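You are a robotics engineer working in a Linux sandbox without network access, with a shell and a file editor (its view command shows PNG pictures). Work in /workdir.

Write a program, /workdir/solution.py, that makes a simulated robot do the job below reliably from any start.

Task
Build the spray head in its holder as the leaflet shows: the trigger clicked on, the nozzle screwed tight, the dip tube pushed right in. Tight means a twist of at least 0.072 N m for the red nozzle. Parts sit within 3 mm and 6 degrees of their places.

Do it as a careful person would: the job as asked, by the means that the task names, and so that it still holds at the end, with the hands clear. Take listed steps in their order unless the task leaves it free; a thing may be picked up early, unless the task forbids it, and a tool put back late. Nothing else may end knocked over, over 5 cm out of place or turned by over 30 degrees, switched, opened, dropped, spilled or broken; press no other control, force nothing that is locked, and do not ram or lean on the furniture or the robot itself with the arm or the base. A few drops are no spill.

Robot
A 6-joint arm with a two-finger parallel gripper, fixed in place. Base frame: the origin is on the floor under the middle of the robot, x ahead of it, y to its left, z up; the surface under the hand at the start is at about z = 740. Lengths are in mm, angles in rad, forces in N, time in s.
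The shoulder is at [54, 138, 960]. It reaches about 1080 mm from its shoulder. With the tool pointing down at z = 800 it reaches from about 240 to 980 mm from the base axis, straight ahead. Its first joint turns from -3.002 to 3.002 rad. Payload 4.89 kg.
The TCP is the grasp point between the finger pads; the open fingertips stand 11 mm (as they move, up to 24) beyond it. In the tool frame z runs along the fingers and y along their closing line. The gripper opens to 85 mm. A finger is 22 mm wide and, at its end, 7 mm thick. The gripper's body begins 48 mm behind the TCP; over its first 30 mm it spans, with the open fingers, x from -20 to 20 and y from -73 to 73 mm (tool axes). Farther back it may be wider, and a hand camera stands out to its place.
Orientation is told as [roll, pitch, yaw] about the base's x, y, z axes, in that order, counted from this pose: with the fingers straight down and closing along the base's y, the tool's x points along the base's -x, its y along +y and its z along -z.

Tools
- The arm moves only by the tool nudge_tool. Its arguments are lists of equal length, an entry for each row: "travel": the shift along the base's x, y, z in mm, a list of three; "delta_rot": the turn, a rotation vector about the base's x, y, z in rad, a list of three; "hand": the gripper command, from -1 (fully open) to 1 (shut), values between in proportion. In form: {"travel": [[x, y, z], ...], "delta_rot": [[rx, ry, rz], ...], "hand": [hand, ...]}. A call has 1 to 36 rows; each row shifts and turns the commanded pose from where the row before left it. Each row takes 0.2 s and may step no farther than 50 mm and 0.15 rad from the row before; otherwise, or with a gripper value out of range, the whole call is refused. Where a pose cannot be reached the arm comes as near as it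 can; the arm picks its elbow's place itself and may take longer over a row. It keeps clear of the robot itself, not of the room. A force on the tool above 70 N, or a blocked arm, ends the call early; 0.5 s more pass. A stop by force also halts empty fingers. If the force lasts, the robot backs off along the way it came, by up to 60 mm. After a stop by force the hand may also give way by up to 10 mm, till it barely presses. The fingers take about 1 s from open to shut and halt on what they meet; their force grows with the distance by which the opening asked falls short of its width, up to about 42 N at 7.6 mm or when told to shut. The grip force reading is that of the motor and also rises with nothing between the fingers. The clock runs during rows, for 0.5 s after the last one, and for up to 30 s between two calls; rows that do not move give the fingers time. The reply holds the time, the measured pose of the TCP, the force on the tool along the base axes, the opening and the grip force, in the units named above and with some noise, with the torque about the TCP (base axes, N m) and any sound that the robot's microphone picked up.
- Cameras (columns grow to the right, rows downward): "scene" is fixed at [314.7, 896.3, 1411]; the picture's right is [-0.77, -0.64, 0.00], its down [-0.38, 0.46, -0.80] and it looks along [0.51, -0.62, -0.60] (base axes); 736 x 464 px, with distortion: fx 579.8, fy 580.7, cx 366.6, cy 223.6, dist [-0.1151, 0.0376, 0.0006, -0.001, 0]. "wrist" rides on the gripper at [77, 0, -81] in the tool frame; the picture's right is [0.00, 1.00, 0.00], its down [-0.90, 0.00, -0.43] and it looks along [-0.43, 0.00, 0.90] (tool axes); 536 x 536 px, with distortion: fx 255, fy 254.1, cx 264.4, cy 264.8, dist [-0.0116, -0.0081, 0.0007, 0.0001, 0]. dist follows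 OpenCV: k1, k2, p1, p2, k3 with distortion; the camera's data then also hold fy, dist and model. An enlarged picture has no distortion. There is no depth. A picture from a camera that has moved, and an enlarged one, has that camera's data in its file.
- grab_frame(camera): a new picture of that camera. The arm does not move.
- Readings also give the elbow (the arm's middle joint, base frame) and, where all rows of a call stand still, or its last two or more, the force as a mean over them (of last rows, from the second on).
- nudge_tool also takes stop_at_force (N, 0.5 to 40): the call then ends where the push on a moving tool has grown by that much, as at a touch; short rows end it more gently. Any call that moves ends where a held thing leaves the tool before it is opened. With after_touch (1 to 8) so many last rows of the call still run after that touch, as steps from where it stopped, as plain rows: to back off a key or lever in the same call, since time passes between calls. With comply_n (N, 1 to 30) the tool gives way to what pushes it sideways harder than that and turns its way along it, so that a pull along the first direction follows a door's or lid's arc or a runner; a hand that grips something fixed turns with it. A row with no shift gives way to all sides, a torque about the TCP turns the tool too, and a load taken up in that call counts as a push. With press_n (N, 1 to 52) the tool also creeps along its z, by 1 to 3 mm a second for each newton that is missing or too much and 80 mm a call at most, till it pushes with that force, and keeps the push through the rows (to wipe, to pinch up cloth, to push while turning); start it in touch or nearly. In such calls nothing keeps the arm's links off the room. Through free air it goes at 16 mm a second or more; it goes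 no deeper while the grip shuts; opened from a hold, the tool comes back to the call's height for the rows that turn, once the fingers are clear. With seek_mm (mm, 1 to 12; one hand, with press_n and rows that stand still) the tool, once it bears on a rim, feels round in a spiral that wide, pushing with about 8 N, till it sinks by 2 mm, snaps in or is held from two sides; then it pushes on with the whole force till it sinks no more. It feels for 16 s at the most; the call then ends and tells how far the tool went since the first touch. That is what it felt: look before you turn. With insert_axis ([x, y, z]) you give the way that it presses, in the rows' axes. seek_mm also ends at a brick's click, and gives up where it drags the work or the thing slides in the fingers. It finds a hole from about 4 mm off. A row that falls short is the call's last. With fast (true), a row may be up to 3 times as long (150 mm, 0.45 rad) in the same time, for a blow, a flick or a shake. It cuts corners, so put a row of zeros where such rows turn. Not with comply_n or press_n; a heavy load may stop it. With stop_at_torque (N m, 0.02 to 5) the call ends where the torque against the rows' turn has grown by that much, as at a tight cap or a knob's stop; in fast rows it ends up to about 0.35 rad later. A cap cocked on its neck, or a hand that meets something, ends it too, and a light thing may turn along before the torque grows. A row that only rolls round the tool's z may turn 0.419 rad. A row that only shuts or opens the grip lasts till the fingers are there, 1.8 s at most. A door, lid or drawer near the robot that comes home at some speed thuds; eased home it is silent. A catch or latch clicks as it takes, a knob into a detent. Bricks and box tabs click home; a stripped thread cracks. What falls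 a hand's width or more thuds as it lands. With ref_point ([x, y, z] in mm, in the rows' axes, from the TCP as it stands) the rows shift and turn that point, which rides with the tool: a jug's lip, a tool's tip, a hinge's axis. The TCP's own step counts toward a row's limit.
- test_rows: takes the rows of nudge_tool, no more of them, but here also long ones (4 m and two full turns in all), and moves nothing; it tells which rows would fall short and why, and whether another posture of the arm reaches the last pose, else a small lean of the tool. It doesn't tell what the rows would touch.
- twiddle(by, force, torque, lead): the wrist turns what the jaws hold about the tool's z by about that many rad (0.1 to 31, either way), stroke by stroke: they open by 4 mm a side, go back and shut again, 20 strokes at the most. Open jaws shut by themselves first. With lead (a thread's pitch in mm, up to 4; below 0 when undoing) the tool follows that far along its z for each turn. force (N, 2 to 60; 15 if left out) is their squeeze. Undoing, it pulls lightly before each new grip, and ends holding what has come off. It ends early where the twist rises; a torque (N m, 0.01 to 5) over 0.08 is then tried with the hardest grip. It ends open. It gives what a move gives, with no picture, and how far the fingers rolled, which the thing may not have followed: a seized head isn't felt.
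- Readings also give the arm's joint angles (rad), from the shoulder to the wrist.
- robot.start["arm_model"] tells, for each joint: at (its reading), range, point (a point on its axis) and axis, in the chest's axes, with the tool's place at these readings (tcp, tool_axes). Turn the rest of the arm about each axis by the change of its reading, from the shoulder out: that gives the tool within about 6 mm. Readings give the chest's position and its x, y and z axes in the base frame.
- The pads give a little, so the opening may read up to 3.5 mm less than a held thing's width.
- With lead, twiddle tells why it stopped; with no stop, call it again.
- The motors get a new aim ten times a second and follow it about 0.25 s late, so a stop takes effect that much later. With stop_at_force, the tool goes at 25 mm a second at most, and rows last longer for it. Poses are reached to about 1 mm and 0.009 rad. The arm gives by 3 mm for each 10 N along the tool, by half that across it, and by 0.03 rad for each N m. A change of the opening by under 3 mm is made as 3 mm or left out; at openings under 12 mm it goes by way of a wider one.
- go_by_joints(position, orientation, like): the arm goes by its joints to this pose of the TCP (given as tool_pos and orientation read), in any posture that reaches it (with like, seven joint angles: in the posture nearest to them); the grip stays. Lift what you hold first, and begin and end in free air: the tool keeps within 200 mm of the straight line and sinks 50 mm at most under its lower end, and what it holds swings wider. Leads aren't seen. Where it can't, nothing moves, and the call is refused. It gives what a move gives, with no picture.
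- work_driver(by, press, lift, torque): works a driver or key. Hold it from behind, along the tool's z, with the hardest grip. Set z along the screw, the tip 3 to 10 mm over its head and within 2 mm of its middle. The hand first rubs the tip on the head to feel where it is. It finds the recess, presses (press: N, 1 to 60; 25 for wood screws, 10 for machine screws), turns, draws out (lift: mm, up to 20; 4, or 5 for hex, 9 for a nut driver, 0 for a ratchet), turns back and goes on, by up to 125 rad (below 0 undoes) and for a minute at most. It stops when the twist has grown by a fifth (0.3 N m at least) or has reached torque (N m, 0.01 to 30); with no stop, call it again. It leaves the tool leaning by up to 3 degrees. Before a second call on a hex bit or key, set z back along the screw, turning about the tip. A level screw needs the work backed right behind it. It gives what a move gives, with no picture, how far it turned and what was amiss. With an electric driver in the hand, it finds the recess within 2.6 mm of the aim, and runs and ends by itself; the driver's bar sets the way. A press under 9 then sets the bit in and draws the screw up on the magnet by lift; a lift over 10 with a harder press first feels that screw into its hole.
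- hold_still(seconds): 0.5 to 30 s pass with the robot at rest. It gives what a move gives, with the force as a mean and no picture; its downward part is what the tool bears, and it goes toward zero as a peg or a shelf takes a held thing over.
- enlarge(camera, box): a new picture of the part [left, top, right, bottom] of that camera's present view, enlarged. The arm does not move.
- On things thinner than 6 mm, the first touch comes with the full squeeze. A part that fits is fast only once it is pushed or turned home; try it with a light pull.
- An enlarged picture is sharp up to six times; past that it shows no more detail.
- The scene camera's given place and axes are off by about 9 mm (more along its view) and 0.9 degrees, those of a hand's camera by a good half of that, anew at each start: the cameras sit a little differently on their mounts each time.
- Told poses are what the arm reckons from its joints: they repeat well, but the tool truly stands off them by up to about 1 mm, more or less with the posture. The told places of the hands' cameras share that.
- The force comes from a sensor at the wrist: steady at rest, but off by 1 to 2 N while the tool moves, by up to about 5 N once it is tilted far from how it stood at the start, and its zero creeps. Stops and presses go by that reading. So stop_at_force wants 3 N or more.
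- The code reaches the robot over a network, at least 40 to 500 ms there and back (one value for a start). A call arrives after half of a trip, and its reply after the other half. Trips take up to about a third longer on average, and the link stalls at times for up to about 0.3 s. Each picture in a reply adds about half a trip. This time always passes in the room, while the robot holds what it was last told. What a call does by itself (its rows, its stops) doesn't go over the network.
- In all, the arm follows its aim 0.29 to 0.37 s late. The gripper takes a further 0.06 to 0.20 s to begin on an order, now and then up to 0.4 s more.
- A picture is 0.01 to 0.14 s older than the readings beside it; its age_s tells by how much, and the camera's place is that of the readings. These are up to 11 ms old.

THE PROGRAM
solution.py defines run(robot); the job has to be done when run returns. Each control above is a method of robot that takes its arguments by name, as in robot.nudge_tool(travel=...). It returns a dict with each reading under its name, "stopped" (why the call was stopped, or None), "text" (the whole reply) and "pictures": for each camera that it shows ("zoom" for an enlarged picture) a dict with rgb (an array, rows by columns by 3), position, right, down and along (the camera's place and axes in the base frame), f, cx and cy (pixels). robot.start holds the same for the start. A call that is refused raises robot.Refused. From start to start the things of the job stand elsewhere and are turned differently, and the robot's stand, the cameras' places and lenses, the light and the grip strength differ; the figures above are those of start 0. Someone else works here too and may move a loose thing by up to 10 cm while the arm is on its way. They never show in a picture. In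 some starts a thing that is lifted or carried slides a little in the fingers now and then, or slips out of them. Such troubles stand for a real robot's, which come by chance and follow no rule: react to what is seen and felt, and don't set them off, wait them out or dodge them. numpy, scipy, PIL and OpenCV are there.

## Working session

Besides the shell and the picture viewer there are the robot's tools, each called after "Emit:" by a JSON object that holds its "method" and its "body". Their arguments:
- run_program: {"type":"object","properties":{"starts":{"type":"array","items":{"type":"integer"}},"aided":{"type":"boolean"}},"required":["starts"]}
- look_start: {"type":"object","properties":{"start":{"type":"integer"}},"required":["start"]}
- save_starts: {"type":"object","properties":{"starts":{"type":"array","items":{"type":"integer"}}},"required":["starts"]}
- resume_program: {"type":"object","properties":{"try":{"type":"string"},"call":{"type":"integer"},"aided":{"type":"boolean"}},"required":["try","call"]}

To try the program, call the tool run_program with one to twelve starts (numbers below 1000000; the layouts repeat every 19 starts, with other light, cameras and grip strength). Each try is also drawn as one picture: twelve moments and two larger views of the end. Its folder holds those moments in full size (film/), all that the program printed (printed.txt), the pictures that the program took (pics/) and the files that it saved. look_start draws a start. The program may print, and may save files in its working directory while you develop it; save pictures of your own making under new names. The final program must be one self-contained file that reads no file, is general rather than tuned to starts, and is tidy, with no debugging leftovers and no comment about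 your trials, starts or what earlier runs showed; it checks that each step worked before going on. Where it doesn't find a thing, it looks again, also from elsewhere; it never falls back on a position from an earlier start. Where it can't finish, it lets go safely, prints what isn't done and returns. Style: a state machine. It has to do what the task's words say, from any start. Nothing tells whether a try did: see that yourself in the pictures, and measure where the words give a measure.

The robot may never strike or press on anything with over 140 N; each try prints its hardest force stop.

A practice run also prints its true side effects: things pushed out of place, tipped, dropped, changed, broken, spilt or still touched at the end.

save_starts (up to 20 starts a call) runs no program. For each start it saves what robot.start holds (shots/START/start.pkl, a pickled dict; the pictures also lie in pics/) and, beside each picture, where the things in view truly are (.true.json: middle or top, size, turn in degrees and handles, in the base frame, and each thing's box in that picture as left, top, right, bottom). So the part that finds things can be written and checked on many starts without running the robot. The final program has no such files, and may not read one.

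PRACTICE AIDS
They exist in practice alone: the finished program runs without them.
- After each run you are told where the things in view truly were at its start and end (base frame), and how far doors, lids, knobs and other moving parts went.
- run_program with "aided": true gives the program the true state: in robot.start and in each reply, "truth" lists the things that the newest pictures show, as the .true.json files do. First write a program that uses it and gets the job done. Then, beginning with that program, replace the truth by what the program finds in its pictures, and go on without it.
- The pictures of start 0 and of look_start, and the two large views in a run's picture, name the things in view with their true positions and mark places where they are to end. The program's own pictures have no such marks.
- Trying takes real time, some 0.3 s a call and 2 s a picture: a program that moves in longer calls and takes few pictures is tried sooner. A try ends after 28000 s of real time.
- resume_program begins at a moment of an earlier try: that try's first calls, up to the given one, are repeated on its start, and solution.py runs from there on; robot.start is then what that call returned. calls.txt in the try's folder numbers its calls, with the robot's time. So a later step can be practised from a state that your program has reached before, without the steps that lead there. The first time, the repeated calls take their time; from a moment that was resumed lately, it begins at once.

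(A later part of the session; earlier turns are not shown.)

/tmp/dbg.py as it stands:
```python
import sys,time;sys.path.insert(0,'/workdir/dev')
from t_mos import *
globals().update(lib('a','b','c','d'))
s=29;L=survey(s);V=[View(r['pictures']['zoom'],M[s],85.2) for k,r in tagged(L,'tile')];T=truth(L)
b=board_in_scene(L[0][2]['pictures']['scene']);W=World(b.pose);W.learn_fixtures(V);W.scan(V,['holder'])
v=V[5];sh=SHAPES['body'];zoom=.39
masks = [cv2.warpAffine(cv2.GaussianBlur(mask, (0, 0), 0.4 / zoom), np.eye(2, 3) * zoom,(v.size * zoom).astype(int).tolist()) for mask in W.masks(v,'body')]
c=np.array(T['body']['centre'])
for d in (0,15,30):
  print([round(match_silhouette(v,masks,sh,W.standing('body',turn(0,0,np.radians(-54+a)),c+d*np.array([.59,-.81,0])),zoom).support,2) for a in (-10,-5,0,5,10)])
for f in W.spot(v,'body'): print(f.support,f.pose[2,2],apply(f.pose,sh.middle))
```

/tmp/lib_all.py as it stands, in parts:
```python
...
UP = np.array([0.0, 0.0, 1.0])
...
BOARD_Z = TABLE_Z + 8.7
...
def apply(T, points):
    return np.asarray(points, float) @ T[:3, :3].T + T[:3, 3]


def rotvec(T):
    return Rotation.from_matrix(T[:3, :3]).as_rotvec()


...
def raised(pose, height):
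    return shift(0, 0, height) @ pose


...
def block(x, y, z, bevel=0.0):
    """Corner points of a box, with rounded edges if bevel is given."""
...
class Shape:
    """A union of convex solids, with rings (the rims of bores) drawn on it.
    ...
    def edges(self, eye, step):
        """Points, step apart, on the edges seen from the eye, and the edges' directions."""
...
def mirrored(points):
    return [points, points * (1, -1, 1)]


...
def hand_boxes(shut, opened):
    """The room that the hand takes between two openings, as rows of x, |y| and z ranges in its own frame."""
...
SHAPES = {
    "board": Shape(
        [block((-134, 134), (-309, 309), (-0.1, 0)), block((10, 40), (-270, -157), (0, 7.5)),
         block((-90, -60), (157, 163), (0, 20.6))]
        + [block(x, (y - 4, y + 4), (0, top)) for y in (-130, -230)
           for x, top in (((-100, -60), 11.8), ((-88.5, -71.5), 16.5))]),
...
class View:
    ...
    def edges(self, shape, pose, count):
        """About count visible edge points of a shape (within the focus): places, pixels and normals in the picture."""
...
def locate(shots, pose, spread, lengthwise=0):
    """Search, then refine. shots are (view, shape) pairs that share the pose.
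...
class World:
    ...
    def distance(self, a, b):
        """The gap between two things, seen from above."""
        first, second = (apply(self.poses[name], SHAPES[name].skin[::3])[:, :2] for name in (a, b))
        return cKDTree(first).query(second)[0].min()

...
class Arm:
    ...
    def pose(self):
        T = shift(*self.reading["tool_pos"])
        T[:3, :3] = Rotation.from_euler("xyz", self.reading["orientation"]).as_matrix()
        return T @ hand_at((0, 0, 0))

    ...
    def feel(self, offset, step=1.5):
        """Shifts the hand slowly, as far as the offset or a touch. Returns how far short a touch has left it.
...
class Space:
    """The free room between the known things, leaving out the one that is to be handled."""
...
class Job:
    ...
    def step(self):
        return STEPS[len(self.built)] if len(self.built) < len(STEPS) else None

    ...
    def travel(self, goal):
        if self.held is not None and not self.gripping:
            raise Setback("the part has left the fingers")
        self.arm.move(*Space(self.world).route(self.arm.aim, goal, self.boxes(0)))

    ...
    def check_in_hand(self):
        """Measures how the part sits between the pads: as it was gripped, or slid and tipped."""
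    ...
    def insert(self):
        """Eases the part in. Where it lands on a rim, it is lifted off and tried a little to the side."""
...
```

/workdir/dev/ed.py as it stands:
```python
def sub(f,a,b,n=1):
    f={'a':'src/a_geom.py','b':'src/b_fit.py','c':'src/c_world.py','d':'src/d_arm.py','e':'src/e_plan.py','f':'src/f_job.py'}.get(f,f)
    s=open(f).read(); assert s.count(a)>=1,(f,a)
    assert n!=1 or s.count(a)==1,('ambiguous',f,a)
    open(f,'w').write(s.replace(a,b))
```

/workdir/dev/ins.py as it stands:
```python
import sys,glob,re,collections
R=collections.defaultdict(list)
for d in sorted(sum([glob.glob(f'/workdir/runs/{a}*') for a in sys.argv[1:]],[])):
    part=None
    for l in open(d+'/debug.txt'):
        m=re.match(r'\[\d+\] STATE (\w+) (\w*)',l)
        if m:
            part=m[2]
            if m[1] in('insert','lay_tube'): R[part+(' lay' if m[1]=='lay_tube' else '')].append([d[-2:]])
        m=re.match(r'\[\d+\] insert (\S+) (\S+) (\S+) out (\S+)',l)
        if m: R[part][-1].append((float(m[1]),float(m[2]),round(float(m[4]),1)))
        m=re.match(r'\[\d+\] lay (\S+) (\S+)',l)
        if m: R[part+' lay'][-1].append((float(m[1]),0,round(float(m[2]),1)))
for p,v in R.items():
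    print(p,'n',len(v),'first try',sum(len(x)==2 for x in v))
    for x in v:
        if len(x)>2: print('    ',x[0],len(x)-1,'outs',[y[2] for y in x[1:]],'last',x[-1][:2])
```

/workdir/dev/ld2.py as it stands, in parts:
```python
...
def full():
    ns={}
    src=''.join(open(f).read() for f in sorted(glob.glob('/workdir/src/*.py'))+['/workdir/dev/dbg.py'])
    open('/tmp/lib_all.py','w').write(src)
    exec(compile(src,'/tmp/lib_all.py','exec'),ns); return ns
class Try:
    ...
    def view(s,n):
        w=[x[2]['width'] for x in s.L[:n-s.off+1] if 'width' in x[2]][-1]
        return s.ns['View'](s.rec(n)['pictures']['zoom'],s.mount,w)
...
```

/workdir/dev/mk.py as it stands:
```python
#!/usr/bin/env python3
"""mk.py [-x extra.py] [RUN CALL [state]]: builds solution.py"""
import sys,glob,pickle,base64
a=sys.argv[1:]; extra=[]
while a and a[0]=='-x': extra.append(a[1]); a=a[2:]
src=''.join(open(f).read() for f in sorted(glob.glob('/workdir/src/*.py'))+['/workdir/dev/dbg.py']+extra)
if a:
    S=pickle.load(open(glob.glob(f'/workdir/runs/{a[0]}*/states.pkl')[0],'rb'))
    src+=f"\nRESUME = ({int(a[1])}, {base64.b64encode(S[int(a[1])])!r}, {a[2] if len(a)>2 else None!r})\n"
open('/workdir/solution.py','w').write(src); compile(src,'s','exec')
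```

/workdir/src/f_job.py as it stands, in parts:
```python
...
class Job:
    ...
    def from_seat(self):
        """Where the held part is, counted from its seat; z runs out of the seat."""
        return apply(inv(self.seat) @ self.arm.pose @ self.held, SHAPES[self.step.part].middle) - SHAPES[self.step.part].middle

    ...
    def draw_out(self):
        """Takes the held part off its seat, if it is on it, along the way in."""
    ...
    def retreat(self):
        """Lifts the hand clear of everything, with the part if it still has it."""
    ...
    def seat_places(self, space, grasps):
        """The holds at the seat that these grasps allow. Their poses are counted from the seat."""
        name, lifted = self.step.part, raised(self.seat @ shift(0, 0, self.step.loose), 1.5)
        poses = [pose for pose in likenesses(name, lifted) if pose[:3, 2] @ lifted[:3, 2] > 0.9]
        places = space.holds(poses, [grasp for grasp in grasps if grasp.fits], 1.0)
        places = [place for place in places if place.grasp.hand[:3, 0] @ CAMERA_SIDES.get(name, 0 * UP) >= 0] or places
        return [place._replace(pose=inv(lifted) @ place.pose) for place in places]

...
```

View /tmp/a.jpg

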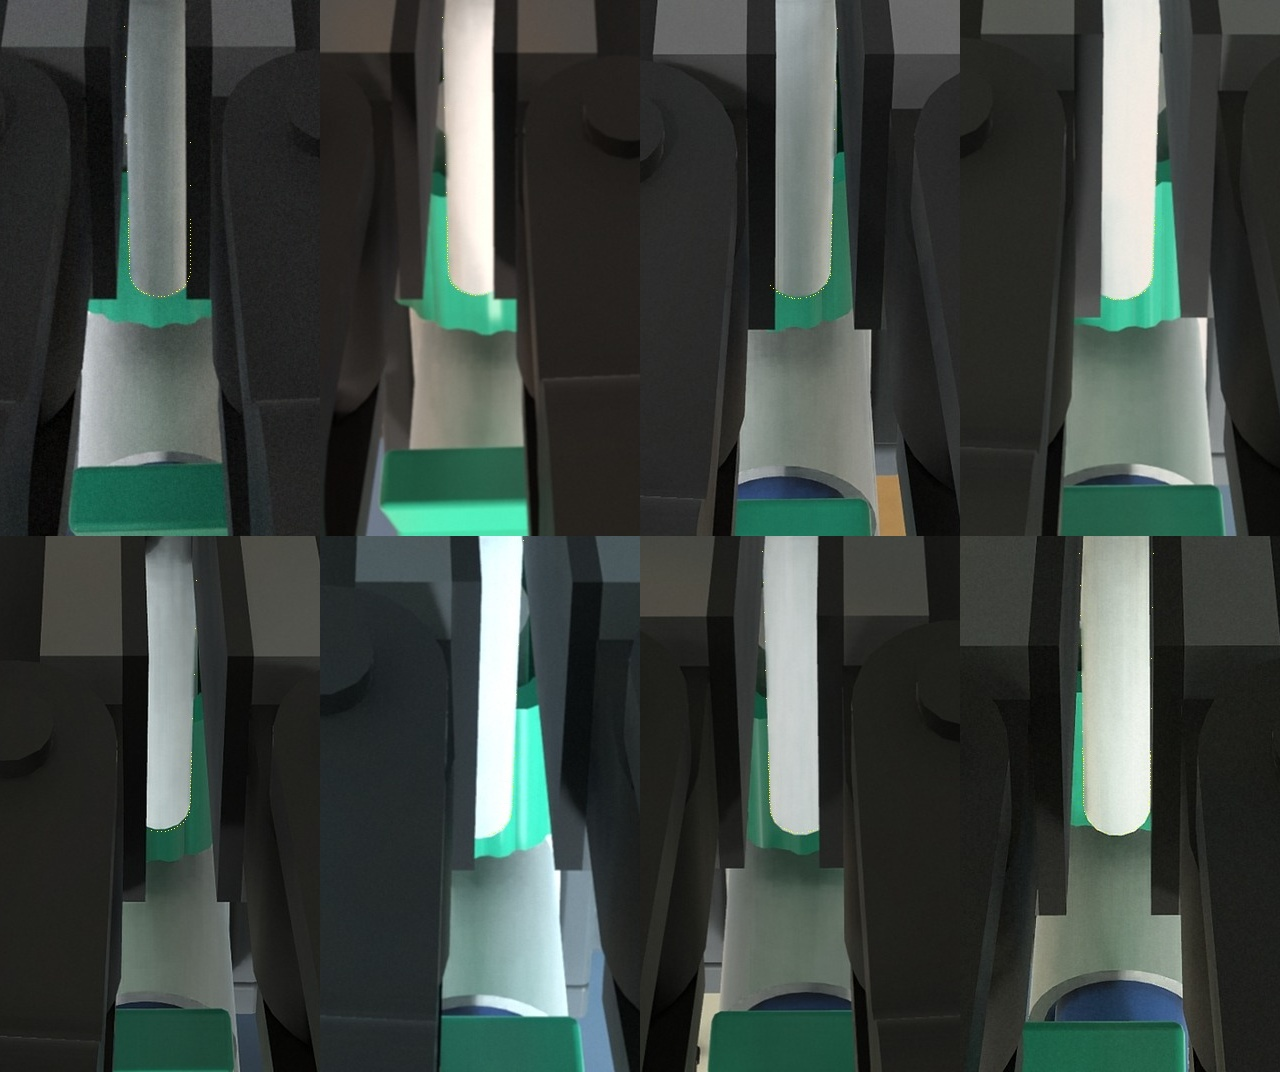

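```bash
cd /workdir && awk '{split($6,a,"/"); d=a[1]-a[2]; if ($2<0.6 || $4>3.5 || (d>8||d<-8) && (d+2*a[2]-180>8 || d+2*a[2]-180<-8) && $1!~/tube/) print}' /tmp/exam_newA.txt /tmp/exam_newB.txt | grep -v 027s77; cat > dev/t_hand2.py <<'EOF'
import sys,time,re; sys.path.insert(0,'/workdir/dev')
from ld2 import *
ns=full(); globals().update(ns); ns['dbg']=lambda *a:None; ns['dov']=lambda *a:None
np.set_printoptions(precision=2,suppress=True,linewidth=220)
part=sys.argv[1]
for d in sorted(sum([glob.glob(f'/workdir/runs/{a}*') for a in sys.argv[2:]],[])):
    T=Try(ns,os.path.basename(d))
    ss=[n for n in sorted(T.S) if pickle.loads(T.S[n])[0]=='carry' and T.job(n).step.part==part]
    if not ss: continue
    n=ss[-1]; out=[]
    for m in (0,0.8,1.6,2.4):
        ns['fingers']=lambda width: Shape([solid for box in hand_boxes(width-m, width)[:4] for solid in mirrored(block(*box.reshape(3, 2)))])
        job=T.job(n); k=[n]
        def look(p,r):
            k[0]+=1
            while T.L[k[0]-T.off][0]!='enlarge': k[0]+=1
            return T.view(k[0])
        job.arm.look=look; sup=[]
        ns['dbg']=lambda *a: sup.append(a[2])
        try: job.check_in_hand(); job.check_in_hand()
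        except Setback: pass
        h=job.held; tip=apply(h,(0,0,0)) if part=='tube' else apply(h,SHAPES[part].middle)
        out.append(f"y{tip[1]:5.2f} yaw{rotvec(h@job.hold.grasp.hand)[2]:6.3f} s{max(sup[-2:]):.2f}")
    print(os.path.basename(d),' | '.join(out),flush=True)
EOF
python3 dev/t_hand2.py tube 028 024
```

```text
body_025s60_103 0.83 err 3.8 tilt 91/92 4.2s
body_025s60_90 0.73 err 4.2 tilt 91/92 4.1s
body_028s91_161 0.54 err 3.3 tilt 106/106 3.5s
tube_022s39_481 0.73 err 597.6 tilt 99/24 4.4s
tube_022s39_502 0.53 err 608.9 tilt 119/24 6.6s
tube_022s39_523 0.27 err 521.3 tilt 94/24 5.0s
tube_022s39_544 0.69 err 616.8 tilt 96/24 5.0s
tube_022s39_579 0.37 err 133.9 tilt 132/24 5.8s
tube_022s39_600 0.63 err 589.3 tilt 108/24 3.7s
tube_022s39_621 0.22 err 526.8 tilt 100/24 3.7s
tube_025s60_1068 0.88 err 3.8 tilt 96/49 8.9s
spring_022s41_266 0.21 err 519.9 tilt 90/90 2.5s
spring_023s41_388 0.65 err 1.9 tilt 101/90 3.4s
024_start39 y 0.07 yaw-0.001 s0.74 | y 0.08 yaw-0.001 s0.73 | y 0.08 yaw-0.001 s0.72 | y 0.07 yaw-0.001 s0.71
024_start41 y-0.03 yaw 0.000 s0.78 | y-0.03 yaw 0.000 s0.78 | y-0.03 yaw 0.000 s0.79 | y-0.03 yaw 0.000 s0.79
024_start52 y 0.72 yaw-0.004 s0.72 | y 0.05 yaw 0.001 s0.73 | y 0.05 yaw 0.001 s0.71 | y 0.04 yaw 0.001 s0.72
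024_start54 y 0.18 yaw-0.001 s0.75 | y 0.18 yaw-0.001 s0.76 | y 0.18 yaw-0.001 s0.76 | y 0.18 yaw-0.001 s0.77
024_start55 y 0.09 yaw-0.000 s0.75 | y 0.16 yaw-0.001 s0.82 | y 0.09 yaw-0.000 s0.74 | y 0.14 yaw 0.000 s0.80
024_start57 y-0.00 yaw-0.000 s0.84 | y 0.01 yaw-0.000 s0.83 | y 0.01 yaw-0.000 s0.83 | y-0.03 yaw 0.000 s0.79
024_start59 y 0.04 yaw-0.001 s0.75 | y 0.04 yaw-0.001 s0.75 | y 0.04 yaw-0.001 s0.75 | y-0.25 yaw-0.001 s0.67
028_start78 y 0.01 yaw-0.001 s0.79 | y 0.01 yaw-0.001 s0.81 | y 0.01 yaw-0.001 s0.83 | y 0.01 yaw-0.001 s0.79
028_start79 y-0.04 yaw-0.002 s0.65 | y-0.04 yaw-0.003 s0.64 | y 0.00 yaw 0.000 s0.70 | y-0.05 yaw-0.002 s0.63
028_start80 y 0.09 yaw-0.001 s0.79 | y 0.09 yaw-0.001 s0.79 | y 0.08 yaw-0.001 s0.79 | y 0.08 yaw-0.001 s0.78
028_start81 y 0.10 yaw-0.000 s0.82 | y 0.10 yaw-0.000 s0.82 | y 0.10 yaw-0.000 s0.81 | y 0.10 yaw-0.000 s0.81
028_start82 y 0.15 yaw-0.002 s0.76 | y 0.14 yaw-0.002 s0.77 | y 0.14 yaw-0.002 s0.79 | y 0.14 yaw-0.002 s0.79
028_start85 y 0.13 yaw-0.000 s0.83 | y 0.13 yaw-0.000 s0.82 | y 0.12 yaw-0.000 s0.84 | y 0.12 yaw-0.000 s0.81
028_start86 y-0.05 yaw 0.000 s0.73 | y-0.05 yaw 0.000 s0.74 | y-0.05 yaw 0.000 s0.74 | y-0.05 yaw 0.000 s0.75
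028_start87 y-0.20 yaw 0.003 s0.82 | y-0.20 yaw 0.003 s0.82 | y-0.22 yaw 0.003 s0.79 | y-0.24 yaw 0.003 s0.77
028_start88 y 0.33 yaw-0.003 s0.65 | y 0.03 yaw-0.000 s0.76 | y 0.04 yaw-0.000 s0.76 | y 0.05 yaw-0.000 s0.72
028_start89 y 0.63 yaw-0.005 s0.71 | y 0.24 yaw-0.003 s0.73 | y 0.25 yaw-0.004 s0.75 | y 0.30 yaw-0.004 s0.73
028_start90 y 0.16 yaw-0.001 s0.75 | y 0.15 yaw-0.001 s0.76 | y 0.16 yaw-0.001 s0.76 | y 0.16 yaw-0.001 s0.78
028_start91 y 0.82 yaw-0.006 s0.67 | y 0.05 yaw-0.001 s0.76 | y 0.05 yaw-0.001 s0.76 | y 0.05 yaw-0.001 s0.74
```

```bash
cd /workdir && cat /tmp/bash_jobs.1000/64f36a80f556/stdout | grep -v "027s77\|022s39"; sed -i 's/for m in (0,0.8,1.6,2.4)/for m in (0,1.2)/' dev/t_hand2.py; for p in body trigger piston pin spring nozzle; do echo $p; python3 dev/t_hand2.py $p 028; done
```

```text
246 /tmp/exam_new.txt
body_025s60_103 0.83 err 3.8 tilt 91/92 4.2s
body_025s60_90 0.73 err 4.2 tilt 91/92 4.1s
body_028s91_161 0.54 err 3.3 tilt 106/106 3.5s
tube_022s46_351 0.91 err 1.7 tilt 90/0 6.8s
tube_023s46_348 0.98 err 1.6 tilt 90/0 6.0s
tube_023s47_326 0.91 err 0.8 tilt 98/26 7.6s
tube_024s39_276 0.90 err 1.2 tilt 95/5 5.5s
tube_024s41_352 0.91 err 1.2 tilt 99/8 7.5s
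tube_024s41_372 0.91 err 1.1 tilt 93/9 6.1s
tube_024s57_243 0.92 err 1.8 tilt 92/2 10.8s
tube_024s58_259 0.91 err 0.8 tilt 95/5 8.3s
tube_025s60_1043 0.92 err 3.3 tilt 98/8 7.7s
tube_025s60_1068 0.88 err 3.8 tilt 96/49 8.9s
tube_027s72_549 0.90 err 1.1 tilt 93/42 9.7s
tube_027s74_494 0.87 err 1.2 tilt 90/23 6.9s
tube_027s74_507 0.92 err 0.3 tilt 95/43 8.6s
tube_027s76_302 0.91 err 1.4 tilt 92/2 10.8s
tube_027s84_526 0.91 err 1.2 tilt 90/0 7.4s
tube_028s79_415 0.87 err 1.1 tilt 98/8 8.3s
tube_028s85_338 0.90 err 1.9 tilt 98/26 8.3s
spring_022s41_266 0.21 err 519.9 tilt 90/90 2.5s
spring_023s41_388 0.65 err 1.9 tilt 101/90 3.4s
body
028_start78 y-0.01 yaw-0.003 s0.85 | y 0.10 yaw-0.007 s0.82
028_start79 y 0.20 yaw-0.009 s0.85 | y 0.19 yaw-0.007 s0.85
028_start80 y 0.39 yaw-0.013 s0.84 | y 0.05 yaw-0.003 s0.94
028_start81 y-0.37 yaw 0.008 s0.82 | y-0.78 yaw 0.016 s0.69
028_start82 y 0.02 yaw-0.001 s0.91 | y 0.02 yaw-0.001 s0.91
028_start85 y-0.27 yaw 0.003 s0.82 | y-0.29 yaw 0.005 s0.85
028_start86 y-0.21 yaw 0.002 s0.83 | y-0.18 yaw 0.002 s0.86
028_start87 y 0.09 yaw 0.004 s0.90 | y 0.10 yaw 0.002 s0.90
028_start88 y-0.13 yaw-0.001 s0.84 | y-0.05 yaw-0.004 s0.82
028_start89 y-0.09 yaw 0.000 s0.94 | y-0.10 yaw-0.001 s0.93
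028_start90 y 0.05 yaw-0.003 s0.87 | y 0.13 yaw-0.004 s0.92
028_start91 y-0.16 yaw-0.003 s0.92 | y-0.15 yaw-0.002 s0.93
trigger
028_start78 y 0.27 yaw-0.006 s0.89 | y 0.26 yaw-0.008 s0.89
028_start79 y-0.01 yaw 0.006 s0.77 | y-0.02 yaw 0.003 s0.75
028_start80 y 0.13 yaw-0.008 s0.92 | y 0.09 yaw-0.008 s0.87
028_start81 y 0.23 yaw-0.010 s0.84 | y 0.18 yaw-0.011 s0.84
028_start82 y 0.05 yaw-0.005 s0.90 | y 0.08 yaw-0.004 s0.87
028_start85 y 0.19 yaw-0.017 s0.81 | y 0.17 yaw-0.016 s0.80
028_start86 y 0.05 yaw-0.008 s0.84 | y 0.08 yaw-0.004 s0.83
028_start87 y-0.03 yaw-0.002 s0.90 | y 0.01 yaw-0.002 s0.85
028_start88 y 0.01 yaw 0.003 s0.82 | y 0.01 yaw 0.002 s0.80
028_start89 y 0.14 yaw 0.003 s0.90 | y 0.17 yaw-0.007 s0.92
028_start90 y 0.31 yaw-0.010 s0.93 | y 0.31 yaw-0.005 s0.91
028_start91 y-0.22 yaw-0.002 s0.74 | y-0.22 yaw-0.002 s0.72
piston
028_start78 y-0.03 yaw-0.018 s0.91 | y-0.03 yaw-0.021 s0.94
028_start79 y-0.01 yaw-0.005 s0.87 | y 0.02 yaw-0.043 s0.91
028_start80 y-0.05 yaw-0.015 s0.84 | y-0.04 yaw-0.015 s0.88
028_start81 y 0.19 yaw-0.011 s0.86 | y 0.20 yaw-0.016 s0.91
028_start82 y 0.03 yaw-0.001 s0.81 | y-0.04 yaw-0.004 s0.77
028_start85 y 0.30 yaw-0.024 s0.84 | y-0.01 yaw-0.008 s0.81
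028_start86 y-0.22 yaw-0.013 s0.69 | y-0.24 yaw-0.007 s0.71
028_start87 y 0.10 yaw 0.007 s0.81 | y-0.28 yaw 0.004 s0.97
028_start88 y 0.07 yaw-0.026 s0.90 | y 0.06 yaw-0.046 s0.98
028_start89 y 0.22 yaw 0.002 s0.97 | y 0.20 yaw 0.032 s0.98
028_start90 y 0.22 yaw 0.012 s0.86 | y 0.20 yaw 0.006 s0.90
028_start91 y 0.10 yaw 0.011 s0.92 | y 0.12 yaw 0.019 s0.94
pin
028_start78 y-0.05 yaw 0.010 s0.79 | y 0.01 yaw 0.009 s0.88
028_start79 y 0.15 yaw 0.014 s0.72 | y 0.15 yaw-0.016 s0.78
028_start80 y 0.06 yaw-0.014 s0.72 | y 0.07 yaw-0.017 s0.85
028_start81 y-0.11 yaw-0.009 s0.79 | y-0.10 yaw-0.029 s0.84
028_start82 y-0.22 yaw-0.005 s0.80 | y-0.24 yaw 0.009 s0.84
028_start85 y-0.31 yaw-0.025 s0.71 | y-0.31 yaw-0.012 s0.79
028_start86 y-0.50 yaw 0.003 s0.59 | y-0.13 yaw 0.011 s0.75
028_start87 y 0.18 yaw-0.003 s0.84 | y 0.21 yaw-0.002 s0.90
028_start88 y 0.37 yaw 0.010 s0.58 | y-0.11 yaw-0.014 s0.65
028_start89 y-0.12 yaw-0.008 s0.73 | y-0.15 yaw-0.023 s0.83
028_start90 y-0.09 yaw-0.012 s0.82 | y-0.08 yaw 0.021 s0.86
028_start91 y-0.06 yaw 0.011 s0.74 | y-0.05 yaw-0.005 s0.75
spring
028_start78 y 0.25 yaw-0.007 s0.74 | y-0.17 yaw-0.005 s0.73
028_start79 y-0.16 yaw-0.024 s0.64 | y 0.52 yaw-0.009 s0.56
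028_start80 y-0.14 yaw 0.013 s0.67 | y-0.18 yaw-0.014 s0.70
028_start81 y 0.22 yaw 0.007 s0.70 | y-0.04 yaw 0.005 s0.66
028_start82 y 0.26 yaw-0.017 s0.73 | y 0.30 yaw-0.002 s0.69
028_start85 y 0.41 yaw 0.040 s0.67 | y 0.08 yaw 0.036 s0.72
028_start86 y-0.11 yaw-0.033 s0.74 | y-0.18 yaw-0.038 s0.78
028_start87 y 0.38 yaw 0.012 s0.65 | y 0.08 yaw-0.050 s0.67
028_start88 y 0.09 yaw 0.011 s0.72 | y 0.12 yaw-0.023 s0.64
028_start89 y 0.13 yaw-0.010 s0.74 | y-0.02 yaw-0.048 s0.76
028_start90 y 0.19 yaw 0.011 s0.79 | y 0.21 yaw 0.004 s0.72
028_start91 y 0.18 yaw 0.001 s0.76 | y 0.19 yaw-0.005 s0.78
nozzle
028_start78 y 0.02 yaw 0.000 s0.96 | y 0.02 yaw-0.007 s0.99
028_start79 y-0.01 yaw 0.053 s0.94 | y 0.02 yaw 0.027 s0.97
028_start80 y 0.00 yaw 0.034 s0.95 | y-0.00 yaw-0.003 s0.99
028_start81 y-0.06 yaw 0.029 s0.90 | y-0.03 yaw 0.048 s0.98
028_start82 y-0.00 yaw 0.029 s0.98 | y 0.01 yaw 0.017 s0.99
028_start85 y-0.06 yaw-0.004 s0.90 | y-0.11 yaw-0.009 s0.91
028_start86 y 0.14 yaw 0.008 s0.99 | y 0.15 yaw 0.050 s0.99
028_start87 y 0.02 yaw 0.006 s0.95 | y 0.04 yaw 0.004 s0.99
028_start88 y-0.03 yaw 0.027 s0.90 | y-0.04 yaw 0.038 s0.95
028_start89 y 0.01 yaw 0.039 s0.98 | y 0.02 yaw-0.006 s0.98
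028_start90 y 0.02 yaw-0.025 s0.98 | y-0.01 yaw-0.038 s0.99
028_start91 y-0.07 yaw-0.023 s0.95 | y-0.06 yaw-0.050 s0.98
```

```bash
cd /workdir && cat > /tmp/e.py <<'EOF'
import sys; sys.path.insert(0,'dev')
from ed import sub
sub('b','import os; CAP = float(os.environ.get("CAP", 0.5))\n','')
sub('b','np.where(unsure, distance.clip(0, CAP), distance)','np.where(unsure, distance.clip(0, 1), distance)')
sub('a','''    """The fingers as far as the wrist camera sees them."""
    return Shape([solid for box in hand_boxes(width, width)[:4] for solid in mirrored(block(*box.reshape(3, 2)))])''',
'''    """The fingers as far as the wrist camera sees them; a little thicker, so that no fit clings to their edges."""
    boxes = hand_boxes(width - 1.2, width)[:4]
    return Shape([solid for box in boxes for solid in mirrored(block(*box.reshape(3, 2)))])''')
sub('f','firm = locate(shots, self.held, (2, 0.3, 0, 0.01, 0, 0.02))','firm = locate(shots, self.held, (2, 0.3, 0, 0, 0, 0))')
sub('f','slid = locate(shots, firm.pose, (1, 0.3, 5, 0.01, 0.15, 0.02))','slid = locate(shots, firm.pose, (1, 0.3, 5, 0, 0.15, 0))')
EOF
python3 /tmp/e.py; sed -i 's/for m in (0,1.2)/for m in (1.2,)/' dev/t_hand2.py; for p in body trigger tube piston pin spring nozzle; do echo $p $(python3 dev/t_hand2.py $p 028 | sed 's/.*start//; s/yaw.* s/ /' | tr '\n' '|'); done
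```

```text
body 78 y-0.09 0.87|79 y-0.01 0.85|80 y 0.06 0.94|81 y-0.17 0.85|82 y 0.01 0.95|85 y-0.03 0.86|86 y-0.13 0.85|87 y 0.13 0.91|88 y-0.22 0.79|89 y-0.20 0.95|90 y-0.01 0.93|91 y-0.13 0.92|
trigger 78 y 0.25 0.77|79 y 0.03 0.75|80 y 0.19 0.82|81 y-0.17 0.83|82 y-0.01 0.76|85 y-0.04 0.75|86 y 0.05 0.76|87 y-0.04 0.82|88 y-0.05 0.81|89 y 0.03 0.83|90 y 0.01 0.88|91 y-0.25 0.73|
tube 78 y-0.02 0.72|79 y 0.02 0.68|80 y-0.08 0.68|81 y 0.06 0.81|82 y-0.13 0.71|85 y 0.12 0.84|86 y-0.02 0.74|87 y-0.14 0.73|88 y 0.01 0.65|89 y 0.19 0.77|90 y 0.04 0.74|91 y-0.04 0.74|
piston 78 y 0.03 0.90|79 y-0.06 0.85|80 y 0.21 0.75|81 y-0.09 0.71|82 y-0.36 0.67|85 y-0.33 0.66|86 y-0.47 0.60|87 y 0.24 0.79|88 y 0.01 0.95|89 y-0.26 0.80|90 y-0.06 0.80|91 y 0.04 0.88|
pin 78 y-0.01 0.88|79 y 0.18 0.66|80 y 0.06 0.84|81 y-0.09 0.63|82 y-0.37 0.56|85 y-0.44 0.69|86 y 0.01 0.64|87 y 0.24 0.79|88 y 0.16 0.60|89 y-0.04 0.70|90 y 0.00 0.76|91 y-0.03 0.81|
spring 78 y-0.17 0.74|79 y 0.59 0.69|80 y 0.28 0.68|81 y-0.06 0.69|82 y 0.11 0.64|85 y 0.11 0.72|86 y-0.27 0.77|87 y 0.38 0.79|88 y-0.28 0.71|89 y 0.19 0.76|90 y 0.15 0.75|91 y 0.21 0.75|
nozzle 78 y-0.12 0.75|79 y-0.03 0.97|80 y 0.03 0.99|81 y-0.06 0.98|82 y-0.00 0.99|85 y 0.03 0.97|86 y-0.02 0.87|87 y-0.01 0.99|88 y 0.28 0.66|89 y 0.04 0.97|90 y 0.01 0.99|91 y 0.11 0.77|
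```

```bash
cd /workdir && sed -i 's/(2, 0.3, 0, 0, 0, 0))/(2, 0.3, 0, 0.01, 0, 0.004))/; s/(1, 0.3, 5, 0, 0.15, 0))/(1, 0.3, 5, 0.01, 0.15, 0.004))/' src/f_job.py; for p in body trigger tube piston nozzle; do echo $p $(python3 dev/t_hand2.py $p 028 | sed 's/.*start//; s/yaw//' | tr '\n' '|'); done
```

```text
body 78 y-0.02 -0.002 s0.86|79 y-0.00 0.000 s0.85|80 y 0.05 -0.002 s0.91|81 y-0.23 0.003 s0.85|82 y 0.00 0.001 s0.93|85 y-0.14 0.001 s0.86|86 y-0.18 0.002 s0.84|87 y 0.07 0.001 s0.88|88 y-0.13 -0.002 s0.83|89 y-0.05 -0.001 s0.95|90 y-0.00 -0.001 s0.95|91 y-0.16 -0.002 s0.92|
trigger 78 y 0.27 -0.007 s0.88|79 y-0.05 0.005 s0.72|80 y 0.12 -0.008 s0.90|81 y 0.27 -0.011 s0.84|82 y 0.16 -0.006 s0.87|85 y-0.09 -0.004 s0.79|86 y 0.07 -0.001 s0.80|87 y-0.01 -0.002 s0.85|88 y 0.01 0.001 s0.78|89 y 0.13 -0.003 s0.92|90 y 0.20 -0.010 s0.93|91 y-0.23 -0.003 s0.72|
tube 78 y 0.01 -0.001 s0.80|79 y 0.01 0.000 s0.69|80 y 0.08 -0.001 s0.78|81 y 0.10 -0.000 s0.81|82 y 0.14 -0.002 s0.76|85 y 0.13 -0.000 s0.84|86 y-0.05 0.000 s0.77|87 y-0.22 0.003 s0.81|88 y 0.04 -0.000 s0.75|89 y 0.23 -0.003 s0.72|90 y 0.16 -0.001 s0.76|91 y 0.05 -0.001 s0.72|
piston 78 y-0.04 -0.008 s0.95|79 y 0.01 0.000 s0.91|80 y-0.04 0.000 s0.87|81 y 0.20 -0.005 s0.91|82 y-0.01 0.001 s0.78|85 y-0.03 0.001 s0.78|86 y-0.23 0.004 s0.71|87 y-0.28 0.001 s0.97|88 y 0.07 -0.001 s0.98|89 y 0.20 -0.004 s0.99|90 y 0.22 0.006 s0.89|91 y 0.15 0.005 s0.95|
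nozzle 78 y 0.02 -0.001 s0.99|79 y 0.01 0.006 s0.98|80 y-0.00 -0.002 s0.98|81 y-0.06 -0.005 s0.98|82 y 0.02 -0.001 s0.99|85 y-0.14 -0.001 s0.87|86 y 0.09 0.000 s0.99|87 y 0.03 0.004 s0.99|88 y-0.01 0.006 s0.94|89 y 0.02 -0.003 s0.98|90 y 0.02 -0.006 s0.99|91 y-0.05 0.002 s0.98|
```

```bash
cd /workdir && cat > /tmp/e.py <<'EOF'
import sys; sys.path.insert(0,'dev')
from ed import sub
sub('f','SIDESTEPS = [(0, 0), (0, 0.7), (0, -0.7), (1, 0), (-1, 0), (0, 1.4), (0, -1.4), (1.8, 0.4), (-1.8, -0.4)]',
 'SIDESTEPS = [(0, 0), (0, -0.7), (0, 0.7), (1, 0), (-1, 0), (0, -1.4), (0, 1.4), (1.8, 0.4), (-1.8, -0.4)]')
sub('f','''        self.slack = 0                  # how far off that may be
''','''        self.slack = 0                  # how far off that may be, once the part has slid
''')
sub('f','''            self.slack, self.for_seat = 10 + shape.radius / 3, False
''','''            self.slack = 10 + shape.radius / 3
''')
sub('f','''        if self.gripping:
            self.draw_out()
        elif self.held is not None:''','''        if self.gripping:
            self.draw_out()
            if self.slack:
                return
        elif self.held is not None:''')
sub('f','''        """The best place to put the held part down."""
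        name, space = self.step.part, Space(self.world)
''','''        """The best place to put the held part down: where it was taken from, if the hand is still over that."""
        name, space = self.step.part, Space(self.world)
        if self.slack and norm((self.arm.pose @ self.held - self.hold.pose)[:2, 3]) < 8:
            return self.hold
''')
sub('f','''        places = self.seat_places(Space(self.world), [self.hold.grasp]) if self.for_seat else []
''','''        places = self.seat_places(Space(self.world), [self.hold.grasp]) if self.for_seat and not self.slack else []
''')
sub('f','''        """Gets the hand into free air. A part that was lost over its seat may have fallen into it."""
        carried = self.held is not None
        over_seat = carried and self.step.base in self.world.poses and norm(self.from_seat[:2]) < 15
        self.holder_known &= not (carried and self.gripping)
        self.retreat()
        if over_seat and self.held is None:
            return self.inspect
''','''        """Gets the hand into free air.

        A part that has slid in the fingers is put down first. One that was lost over its seat may have fallen into it.
        """
        step = self.step
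        over_seat = self.held is not None and step.base in self.world.poses and norm(self.from_seat[:2]) < 15
        if self.gripping:
            self.holder_known = False
            self.slack = self.slack if self.width_as_planned else SHAPES[step.part].radius
        self.retreat()
        if self.slack:
            return self.replan
        if over_seat and self.held is None:
            return self.inspect
''')
EOF
python3 /tmp/e.py; grep -n "slack" src/f_job.py
```

```text
36:        self.slack = 0                  # how far off that may be, once the part has slid
104:        part = np.c_[corners.min(0) * (1, 0, 1) - self.slack * np.array((1, 0, 1)), corners.max(0) + self.slack]
192:            self.slack = 10 + shape.radius / 3
210:        self.held, self.slack = None, 0
230:            if self.slack:
235:            self.held, self.slack = None, 0
245:        if self.slack and norm((self.arm.pose @ self.held - self.hold.pose)[:2, 3]) < 8:
329:        places = self.seat_places(Space(self.world), [self.hold.grasp]) if self.for_seat and not self.slack else []
383:        arm, hover = self.arm, 12 + SHAPES[self.step.part].radius / 4 + self.slack
387:            arm.feel(-UP * (20 + self.slack), 1)
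516:            self.slack = self.slack if self.width_as_planned else SHAPES[step.part].radius
518:        if self.slack:
```

```bash
cd /workdir && cat > /tmp/e.py <<'EOF'
import sys; sys.path.insert(0,'dev')
from ed import sub
sub('f','''            self.slack = 10 + shape.radius / 3
''','''            self.slack = 10 + shape.radius * (1 / 3 if self.width_as_planned else 0.8)
''')
sub('f','''            self.draw_out()
            if self.slack:
                return
''','''            self.draw_out()
''')
sub('f','rise = np.clip(BOARD_Z + 160 - arm.pose[2, 3], 2, 80)','rise = np.clip(BOARD_Z + 160 - arm.pose[2, 3], 2, 15 if self.slack else 80)')
sub('f','''            self.slack = self.slack if self.width_as_planned else SHAPES[step.part].radius
''','''            if not self.slack:
                self.check_in_hand()
''')
sub('f','''        arm, hover = self.arm, 12 + SHAPES[self.step.part].radius / 4 + self.slack
        self.detours += 1
        self.travel(raised(self.place.pose, hover) @ inv(self.held))
        if not arm.feel(-UP * (hover - 7), 3):
''','''        arm, hand = self.arm, self.place.pose @ inv(self.held)
        self.detours += 1
        if self.place is not self.hold:
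            self.travel(raised(hand, 12 + SHAPES[self.step.part].radius / 4 + self.slack))
        if not arm.feel(-UP * max((arm.aim - hand)[2, 3] - 7, 1), 3):
''')
EOF
python3 /tmp/e.py; python3 dev/mk.py 028_start91 40 && grep -n "\[40\]\|\[232\]\|\[560\]" runs/028_start91/debug.txt | head; sed -n 38,44p runs/028_start91/calls.txt
```

```text
24:[40] STATE carry body t=89 cpu=38
130:[232]   stopped: stopped in row 13: the held thing left the tool; the commanded pose is now the measured one
131:[232] setback: the part has left the fingers
132:[232] STATE recover body t=485 cpu=159
353:[560] STATE carry tube t=1098 cpu=244
38 85.7 s nudge_tool
39 87.8 s nudge_tool
40 88.7 s nudge_tool
41 88.8 s enlarge
42 94.1 s nudge_tool
43 96.7 s nudge_tool
44 96.7 s enlarge
```

Emit:
{"method": "resume_program", "body": {"try": "028_start91", "call": 40, "aided": true}}

```text
start 91: the program ran to its end; ended at 826 s after 397 calls; force stops 0; side effects: none; picture: runs/029_start91/film.png
truly, at the start (base frame, mm): spray head holder middle [638.0, 353.0, 772.0], turned -91.0 degrees; pump body middle [715.0, 501.0, 785.0], turned 173.0 degrees; steel spring middle [505.0, 106.0, 756.0], turned -100.0 degrees; blue piston middle [723.0, 231.0, 761.0], turned -24.0 degrees; orange swirl pin middle [491.0, 301.0, 759.0], turned 6.0 degrees; white dip tube middle [475.0, 204.0, 750.0], turned 76.0 degrees; green trigger middle [549.0, 557.0, 757.0], turned -165.0 degrees; red nozzle middle [738.0, 107.0, 760.0], turned 74.0 degrees
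truly, at the end (base frame, mm): spray head holder middle [639.0, 354.0, 772.0], turned -91.0 degrees; pump body middle [640.0, 407.0, 809.0], turned -90.0 degrees; white dip tube middle [639.0, 306.0, 789.0], turned -91.0 degrees; green trigger middle [640.0, 399.0, 834.0], turned -91.0 degrees; red nozzle middle [640.0, 432.0, 844.0], turned 74.0 degrees; blue work board middle [619.0, 354.0, 755.0], turned -91.0 degrees; leaflet middle [907.0, 302.0, 873.0], turned -100.0 degrees
setback: the body is not held as planned
setback: the part has left the fingers
done: the spray head is built
```

```bash
cd /workdir; python3 dev/rep.py 029; python3 dev/ins.py 029; head -40 runs/029_start91/debug.txt | cut -c1-180
```

```text
== 029_start91 layout 15 calls 433 t 818 | put_downs ['body', 'tube', 'tube'] | ['done: the spray head is built']
     [41] setback: the body is not held as planned
     [331] setback: the part has left the fingers
     off: body[-1 0 0] spring[-2 1 0] piston[-1 1 0] trigger[-1 0 0] pin[-1 1 0] nozzle[-1 0 0] tube[0 1 0]
body n 1 first try 0
     91 2 outs [10.1, 1.6] last (0.8, 0.0)
spring n 1 first try 1
piston n 1 first try 1
trigger n 1 first try 0
     91 2 outs [10.8, 0.6] last (0.0, -0.7)
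pin n 1 first try 1
nozzle n 1 first try 1
tube lay n 1 first try 1
tube n 1 first try 0
     91 5 outs [13.2, 13.3, 22.3, 28.5, 2.8] last (-1.0, 0.0)
[40] STATE carry body t=89 cpu=2
[41] in hand body 0.25 [0.83 0.27 0.  ] [ 0.01 -0.    0.  ]
[41] in hand body 0.37 [ 2.11 -0.12  6.87] [-0.   -0.09  0.  ]
[41] setback: the body is not held as planned
[41] STATE recover body t=89 cpu=2
[42] STATE replan body t=91 cpu=2
[42] STATE put_down body t=91 cpu=2
[43]   stopped: stopped in row 6: the force on the tool changed by as much as was asked; the commanded pose now lies on the row's line, as far along as the tool got
[45]   stopped: stopped in row 3: the force on the tool changed by as much as was asked; the commanded pose now lies on the row's line, as far along as the tool got
[47]   stopped: stopped in row 3: the force on the tool changed by as much as was asked; the commanded pose now lies on the row's line, as far along as the tool got
[49]   stopped: stopped in row 3: the force on the tool changed by as much as was asked; the commanded pose now lies on the row's line, as far along as the tool got
[51] put down [ 0.55  0.06 33.16]
[53] STATE find body t=105 cpu=3
[61] study holder [] 0.884 [639.66 354.37 748.7 ] x->-90.7 z[-0. -0.  1.] middle [639.66 354.37 771.6 ] TRUE [638.0, 353.0, 772.0] yaw -91.0 tilt 0
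[68]   examine ['0.44(0.86/1.0/2)', '-0.22(0.32/-0.9/-2)', '-0.92(0.38/0.2/-8)', '-0.53(0.40/1.0/-5)', '-0.33(0.41/1.0/-3)', '0.43(0.86/1.0/2)', '0.44(0.86/1.0/2)']
[68] study body [] 0.864 [744.46 499.59 748.7 ] x->-177.3 z[-0. -0.  1.] middle [719.49 498.41 784.7 ] TRUE [718.0, 498.0, 785.0] yaw -177.0 tilt 0
[68] STATE plan body t=125 cpu=11
[68] plan True 11 6.788 33 [747.45 499.73 792.24] x->-177.3 z[ 0.  0. -1.] 6.449 [-3.    0.   43.54] x->0.0 z[ 0.  0. -1.]
[68] STATE pick body t=125 cpu=11
[71] confirm body False 0.71 [ 0.28  0.23 -0.  ] 0.009
[71] line up [ 0.28  0.26 -0.  ] [0.   0.   0.01]
[75] gripped 24.1 of 24 short 0.0 standoff 63 [-0.2 -0.3  0.7] [0.01, -0.02, -0.01]
[76] STATE carry body t=145 cpu=11
[77] in hand body 0.6 [ 1.   -0.21 -0.  ] [-0. -0. -0.]
[77] in hand body 0.88 [ 1.47 -0.21 -1.5 ] [-0.   -0.01 -0.  ]
[80] in hand body 0.92 [ 0.07 -0.06  0.  ] [0. 0. 0.]
[80] in hand body 0.92 [ 0.06 -0.06  0.01] [0. 0. 0.]
[81] confirm holder False 0.79 [-0.22  0.23 -0.  ] 0.0
[81] line up [-0.34  0.3   0.  ] [0. 0. 0.]
[82] STATE insert body t=155 cpu=12
[84]   stopped: stopped in row 12: the force on the tool changed by as much as was asked; the commanded pose now lies on the row's line, as far along as the tool got
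[86] insert 0 0 12.521 out 10.051 [ 0.3 -1.9  0.6]
[88] in hand body 0.92 [-0.01 -0.01  0.  ] [-0. -0. -0.]
[88] in hand body 0.92 [-0.05 -0.02  0.04] [-0.  0. -0.]
[90]   stopped: stopped in row 17: the force on the tool changed by as much as was asked; the commanded pose now lies on the row's line, as far along as the tool got
[92] insert 0.8 0 4.1 out 1.621 [-0.2 -0.3  0.6]
[92] STATE release body t=169 cpu=12
[94] STATE inspect body t=175 cpu=12
[101] base 0.877 [ 0.71  0.2  -0.  ] 0.001
[101] AFTER body 0.85 0.729 [ 0.02 -0.12] [1.49] 0.007 False TRUE [640.0, 406.0, 809.0] yaw -91.0 tilt 0 TRUE [640.0, 406.0, 809.0] yaw -91.0 tilt 0
```

```bash
cd /workdir && for d in runs/02[4789]_*; do echo $(basename $d) body $(grep "AFTER body" $d/debug.txt | tail -1 | sed 's/.*\] \[\(.*\)\] [0-9.]* [TF].*TRUE.*TRUE.*/\1/') $(grep "AFTER body" $d/debug.txt | tail -1 | grep -o '\] \[[-0-9. ]*\] [0-9]' | tail -1) "lay" $(grep "\] lay " $d/debug.txt | tail -1 | cut -d' ' -f3-) "ins" $(awk '/STATE insert tube/{c=1} c&&/\] insert/{print $7}' $d/debug.txt | tr '\n' ' ') "after" $(grep "AFTER tube" $d/debug.txt | tail -1 | grep -o '\[[-0-9. ]*\] \[[-0-9. ]*\]' | head -1); done
```

```text
024_start39 body 0.88 ] [0.88] 0 lay 0 0.5 [-1. -0.1 0.4] ins 2.477 after [-0.63 0.21] [0.18]
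024_start41 body 1.1 ] [1.1] 0 lay 0 0.0 [-2.3 0.1 1.9] ins 2.998 after [-1.22 -0.18] [0.09]
024_start52 body 0.98 ] [0.98] 0 lay 0 0.0 [-2. -0.1 2.5] ins 2.896 after [-1.63 -0.27] [-0.18]
024_start54 body 1.71 ] [1.71] 0 lay 0 0.9 [-0.6 -0.4 0.9] ins 3.069 after [-1.55 0.47] [-0.11]
024_start55 body 1.09 ] [1.09] 0 lay 0 0.0 [ 1.4 -0.3 0.5] ins 2.752 after [-1.61 -0.59] [-0.45]
024_start57 body 1.17 ] [1.17] 0 lay 0 0.0 [-0.5 2.9 2.3] ins 2.929 after [-0.87 -0.3 ] [-0.41]
024_start58 body 1.1 ] [1.1] 0 lay ins after
024_start59 body 0.8 ] [0.8] 0 lay 0 0.0 [0.3 0. 2.1] ins 2.902 after [-1.53 0.37] [-0.52]
027_start70 body 1.22 ] [1.22] 0 lay 0 0.5 [-0.6 -0.2 0.9] ins 2.836 after [-1.55 -0.14] [-0.61]
027_start71 body 0.71 ] [0.71] 0 lay 0 0.0 [-1. -0.9 2.8] ins 2.851 after [-0.67 0.35] [-0.07]
027_start72 body 1.14 ] [1.14] 0 lay 0 0.0 [-2.3 -0.1 1.2] ins 2.757 after [-1.37 -0.11] [-0.52]
027_start73 body 0.65 ] [0.65] 0 lay 0 0.8 [-0.2 -0.1 0.2] ins 2.917 after [-0.59 -0.22] [-0.15]
027_start74 body 1.16 ] [1.16] 0 lay 0 0.0 [-0.1 1.3 -0.3] ins 3.0 after [-0.33 0.15] [0.43]
027_start75 body 0.75 ] [0.75] 0 lay 0 0.3 [0. 0.3 2.5] ins 2.913 after [0.18 0.76] [0.47]
027_start76 body -0.2 ] [-0.2] 0 lay 0 0.0 [-0.3 0.7 1. ] ins 3.06 after [ 0.84 -0.13] [0.59]
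027_start77 body 0.56 ] [0.56] 0 lay ins after
027_start83 body 0.88 ] [0.88] 0 lay 0 0.0 [ 0.1 -0.6 0.4] ins 2.967 after [-1.12 -0.63] [-0.31]
027_start84 body 1.09 ] [1.09] 0 lay 0 0.0 [-0.7 0.2 0.4] ins 2.665 after [-1.32 -1.24] [0.07]
028_start78 body 1.07 ] [1.07] 0 lay 0 0.0 [ 0.9 -0.4 0.5] ins 2.555 after [-0.15 0.18] [0.73]
028_start79 body 0.9 ] [0.9] 0 lay 0 0.0 [ 0.6 -0.8 -0.2] ins 2.242 after [-0.85 -0.27] [0.34]
028_start80 body 1.5 ] [1.5] 0 lay 0 0.8 [0.6 0.2 1.2] ins 3.173 after [-1.38 -0.02] [0.24]
028_start81 body 1.37 ] [1.37] 0 lay 0 0.0 [-1.9 -1.5 1. ] ins 3.302 after [-0.96 0.13] [0.2]
028_start82 body 0.85 ] [0.85] 0 lay 0 0.0 [ 0.2 0.4 -0.1] ins 3.254 after [-1.14 0.12] [-0.26]
028_start85 body 1.07 ] [1.07] 0 lay 0 0.0 [-2.1 -0.8 1.6] ins 3.054 after [-1.02 -0.18] [-0.3]
028_start86 body 0.79 ] [0.79] 0 lay 0 0.0 [-0.3 0.4 2. ] ins 2.589 after [-1.05 0.19] [-0.4]
028_start87 body -0.25 ] [-0.25] 0 lay 0 0.0 [-0.8 -0.1 0.1] ins 2.471 after [0.78 0.27] [0.52]
028_start88 body 1.56 ] [1.56] 0 lay 0.8 1.0 [ 0.3 -0.7 0.3] ins 3.047 after [-1.07 0.67] [0.21]
028_start89 body 0.53 ] [0.53] 0 lay 0 0.7 [-2.9 -0.6 0.3] ins 2.221 after [-0.76 0.22] [-0.24]
028_start90 body 1.03 ] [1.03] 0 lay 0 0.0 [ 0. -0.3 2.4] ins 2.561 after [-0.97 -0.18] [-0.01]
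028_start91 body 1.44 ] [1.44] 0 lay 0 0.0 [-2.6 -0.8 1.2] ins 13.659 24.963 27.891 28.592 28.697 29.602 14.355 27.975 3.109 after [-1.34 -0.58] [0.18]
029_start91 body 1.49 ] [1.49] 0 lay 0 1.1 [-2.2 -1.7 1.5] ins 13.164 13.281 22.282 28.545 2.759 after [-1.44 -0.37] [-0.12]
```

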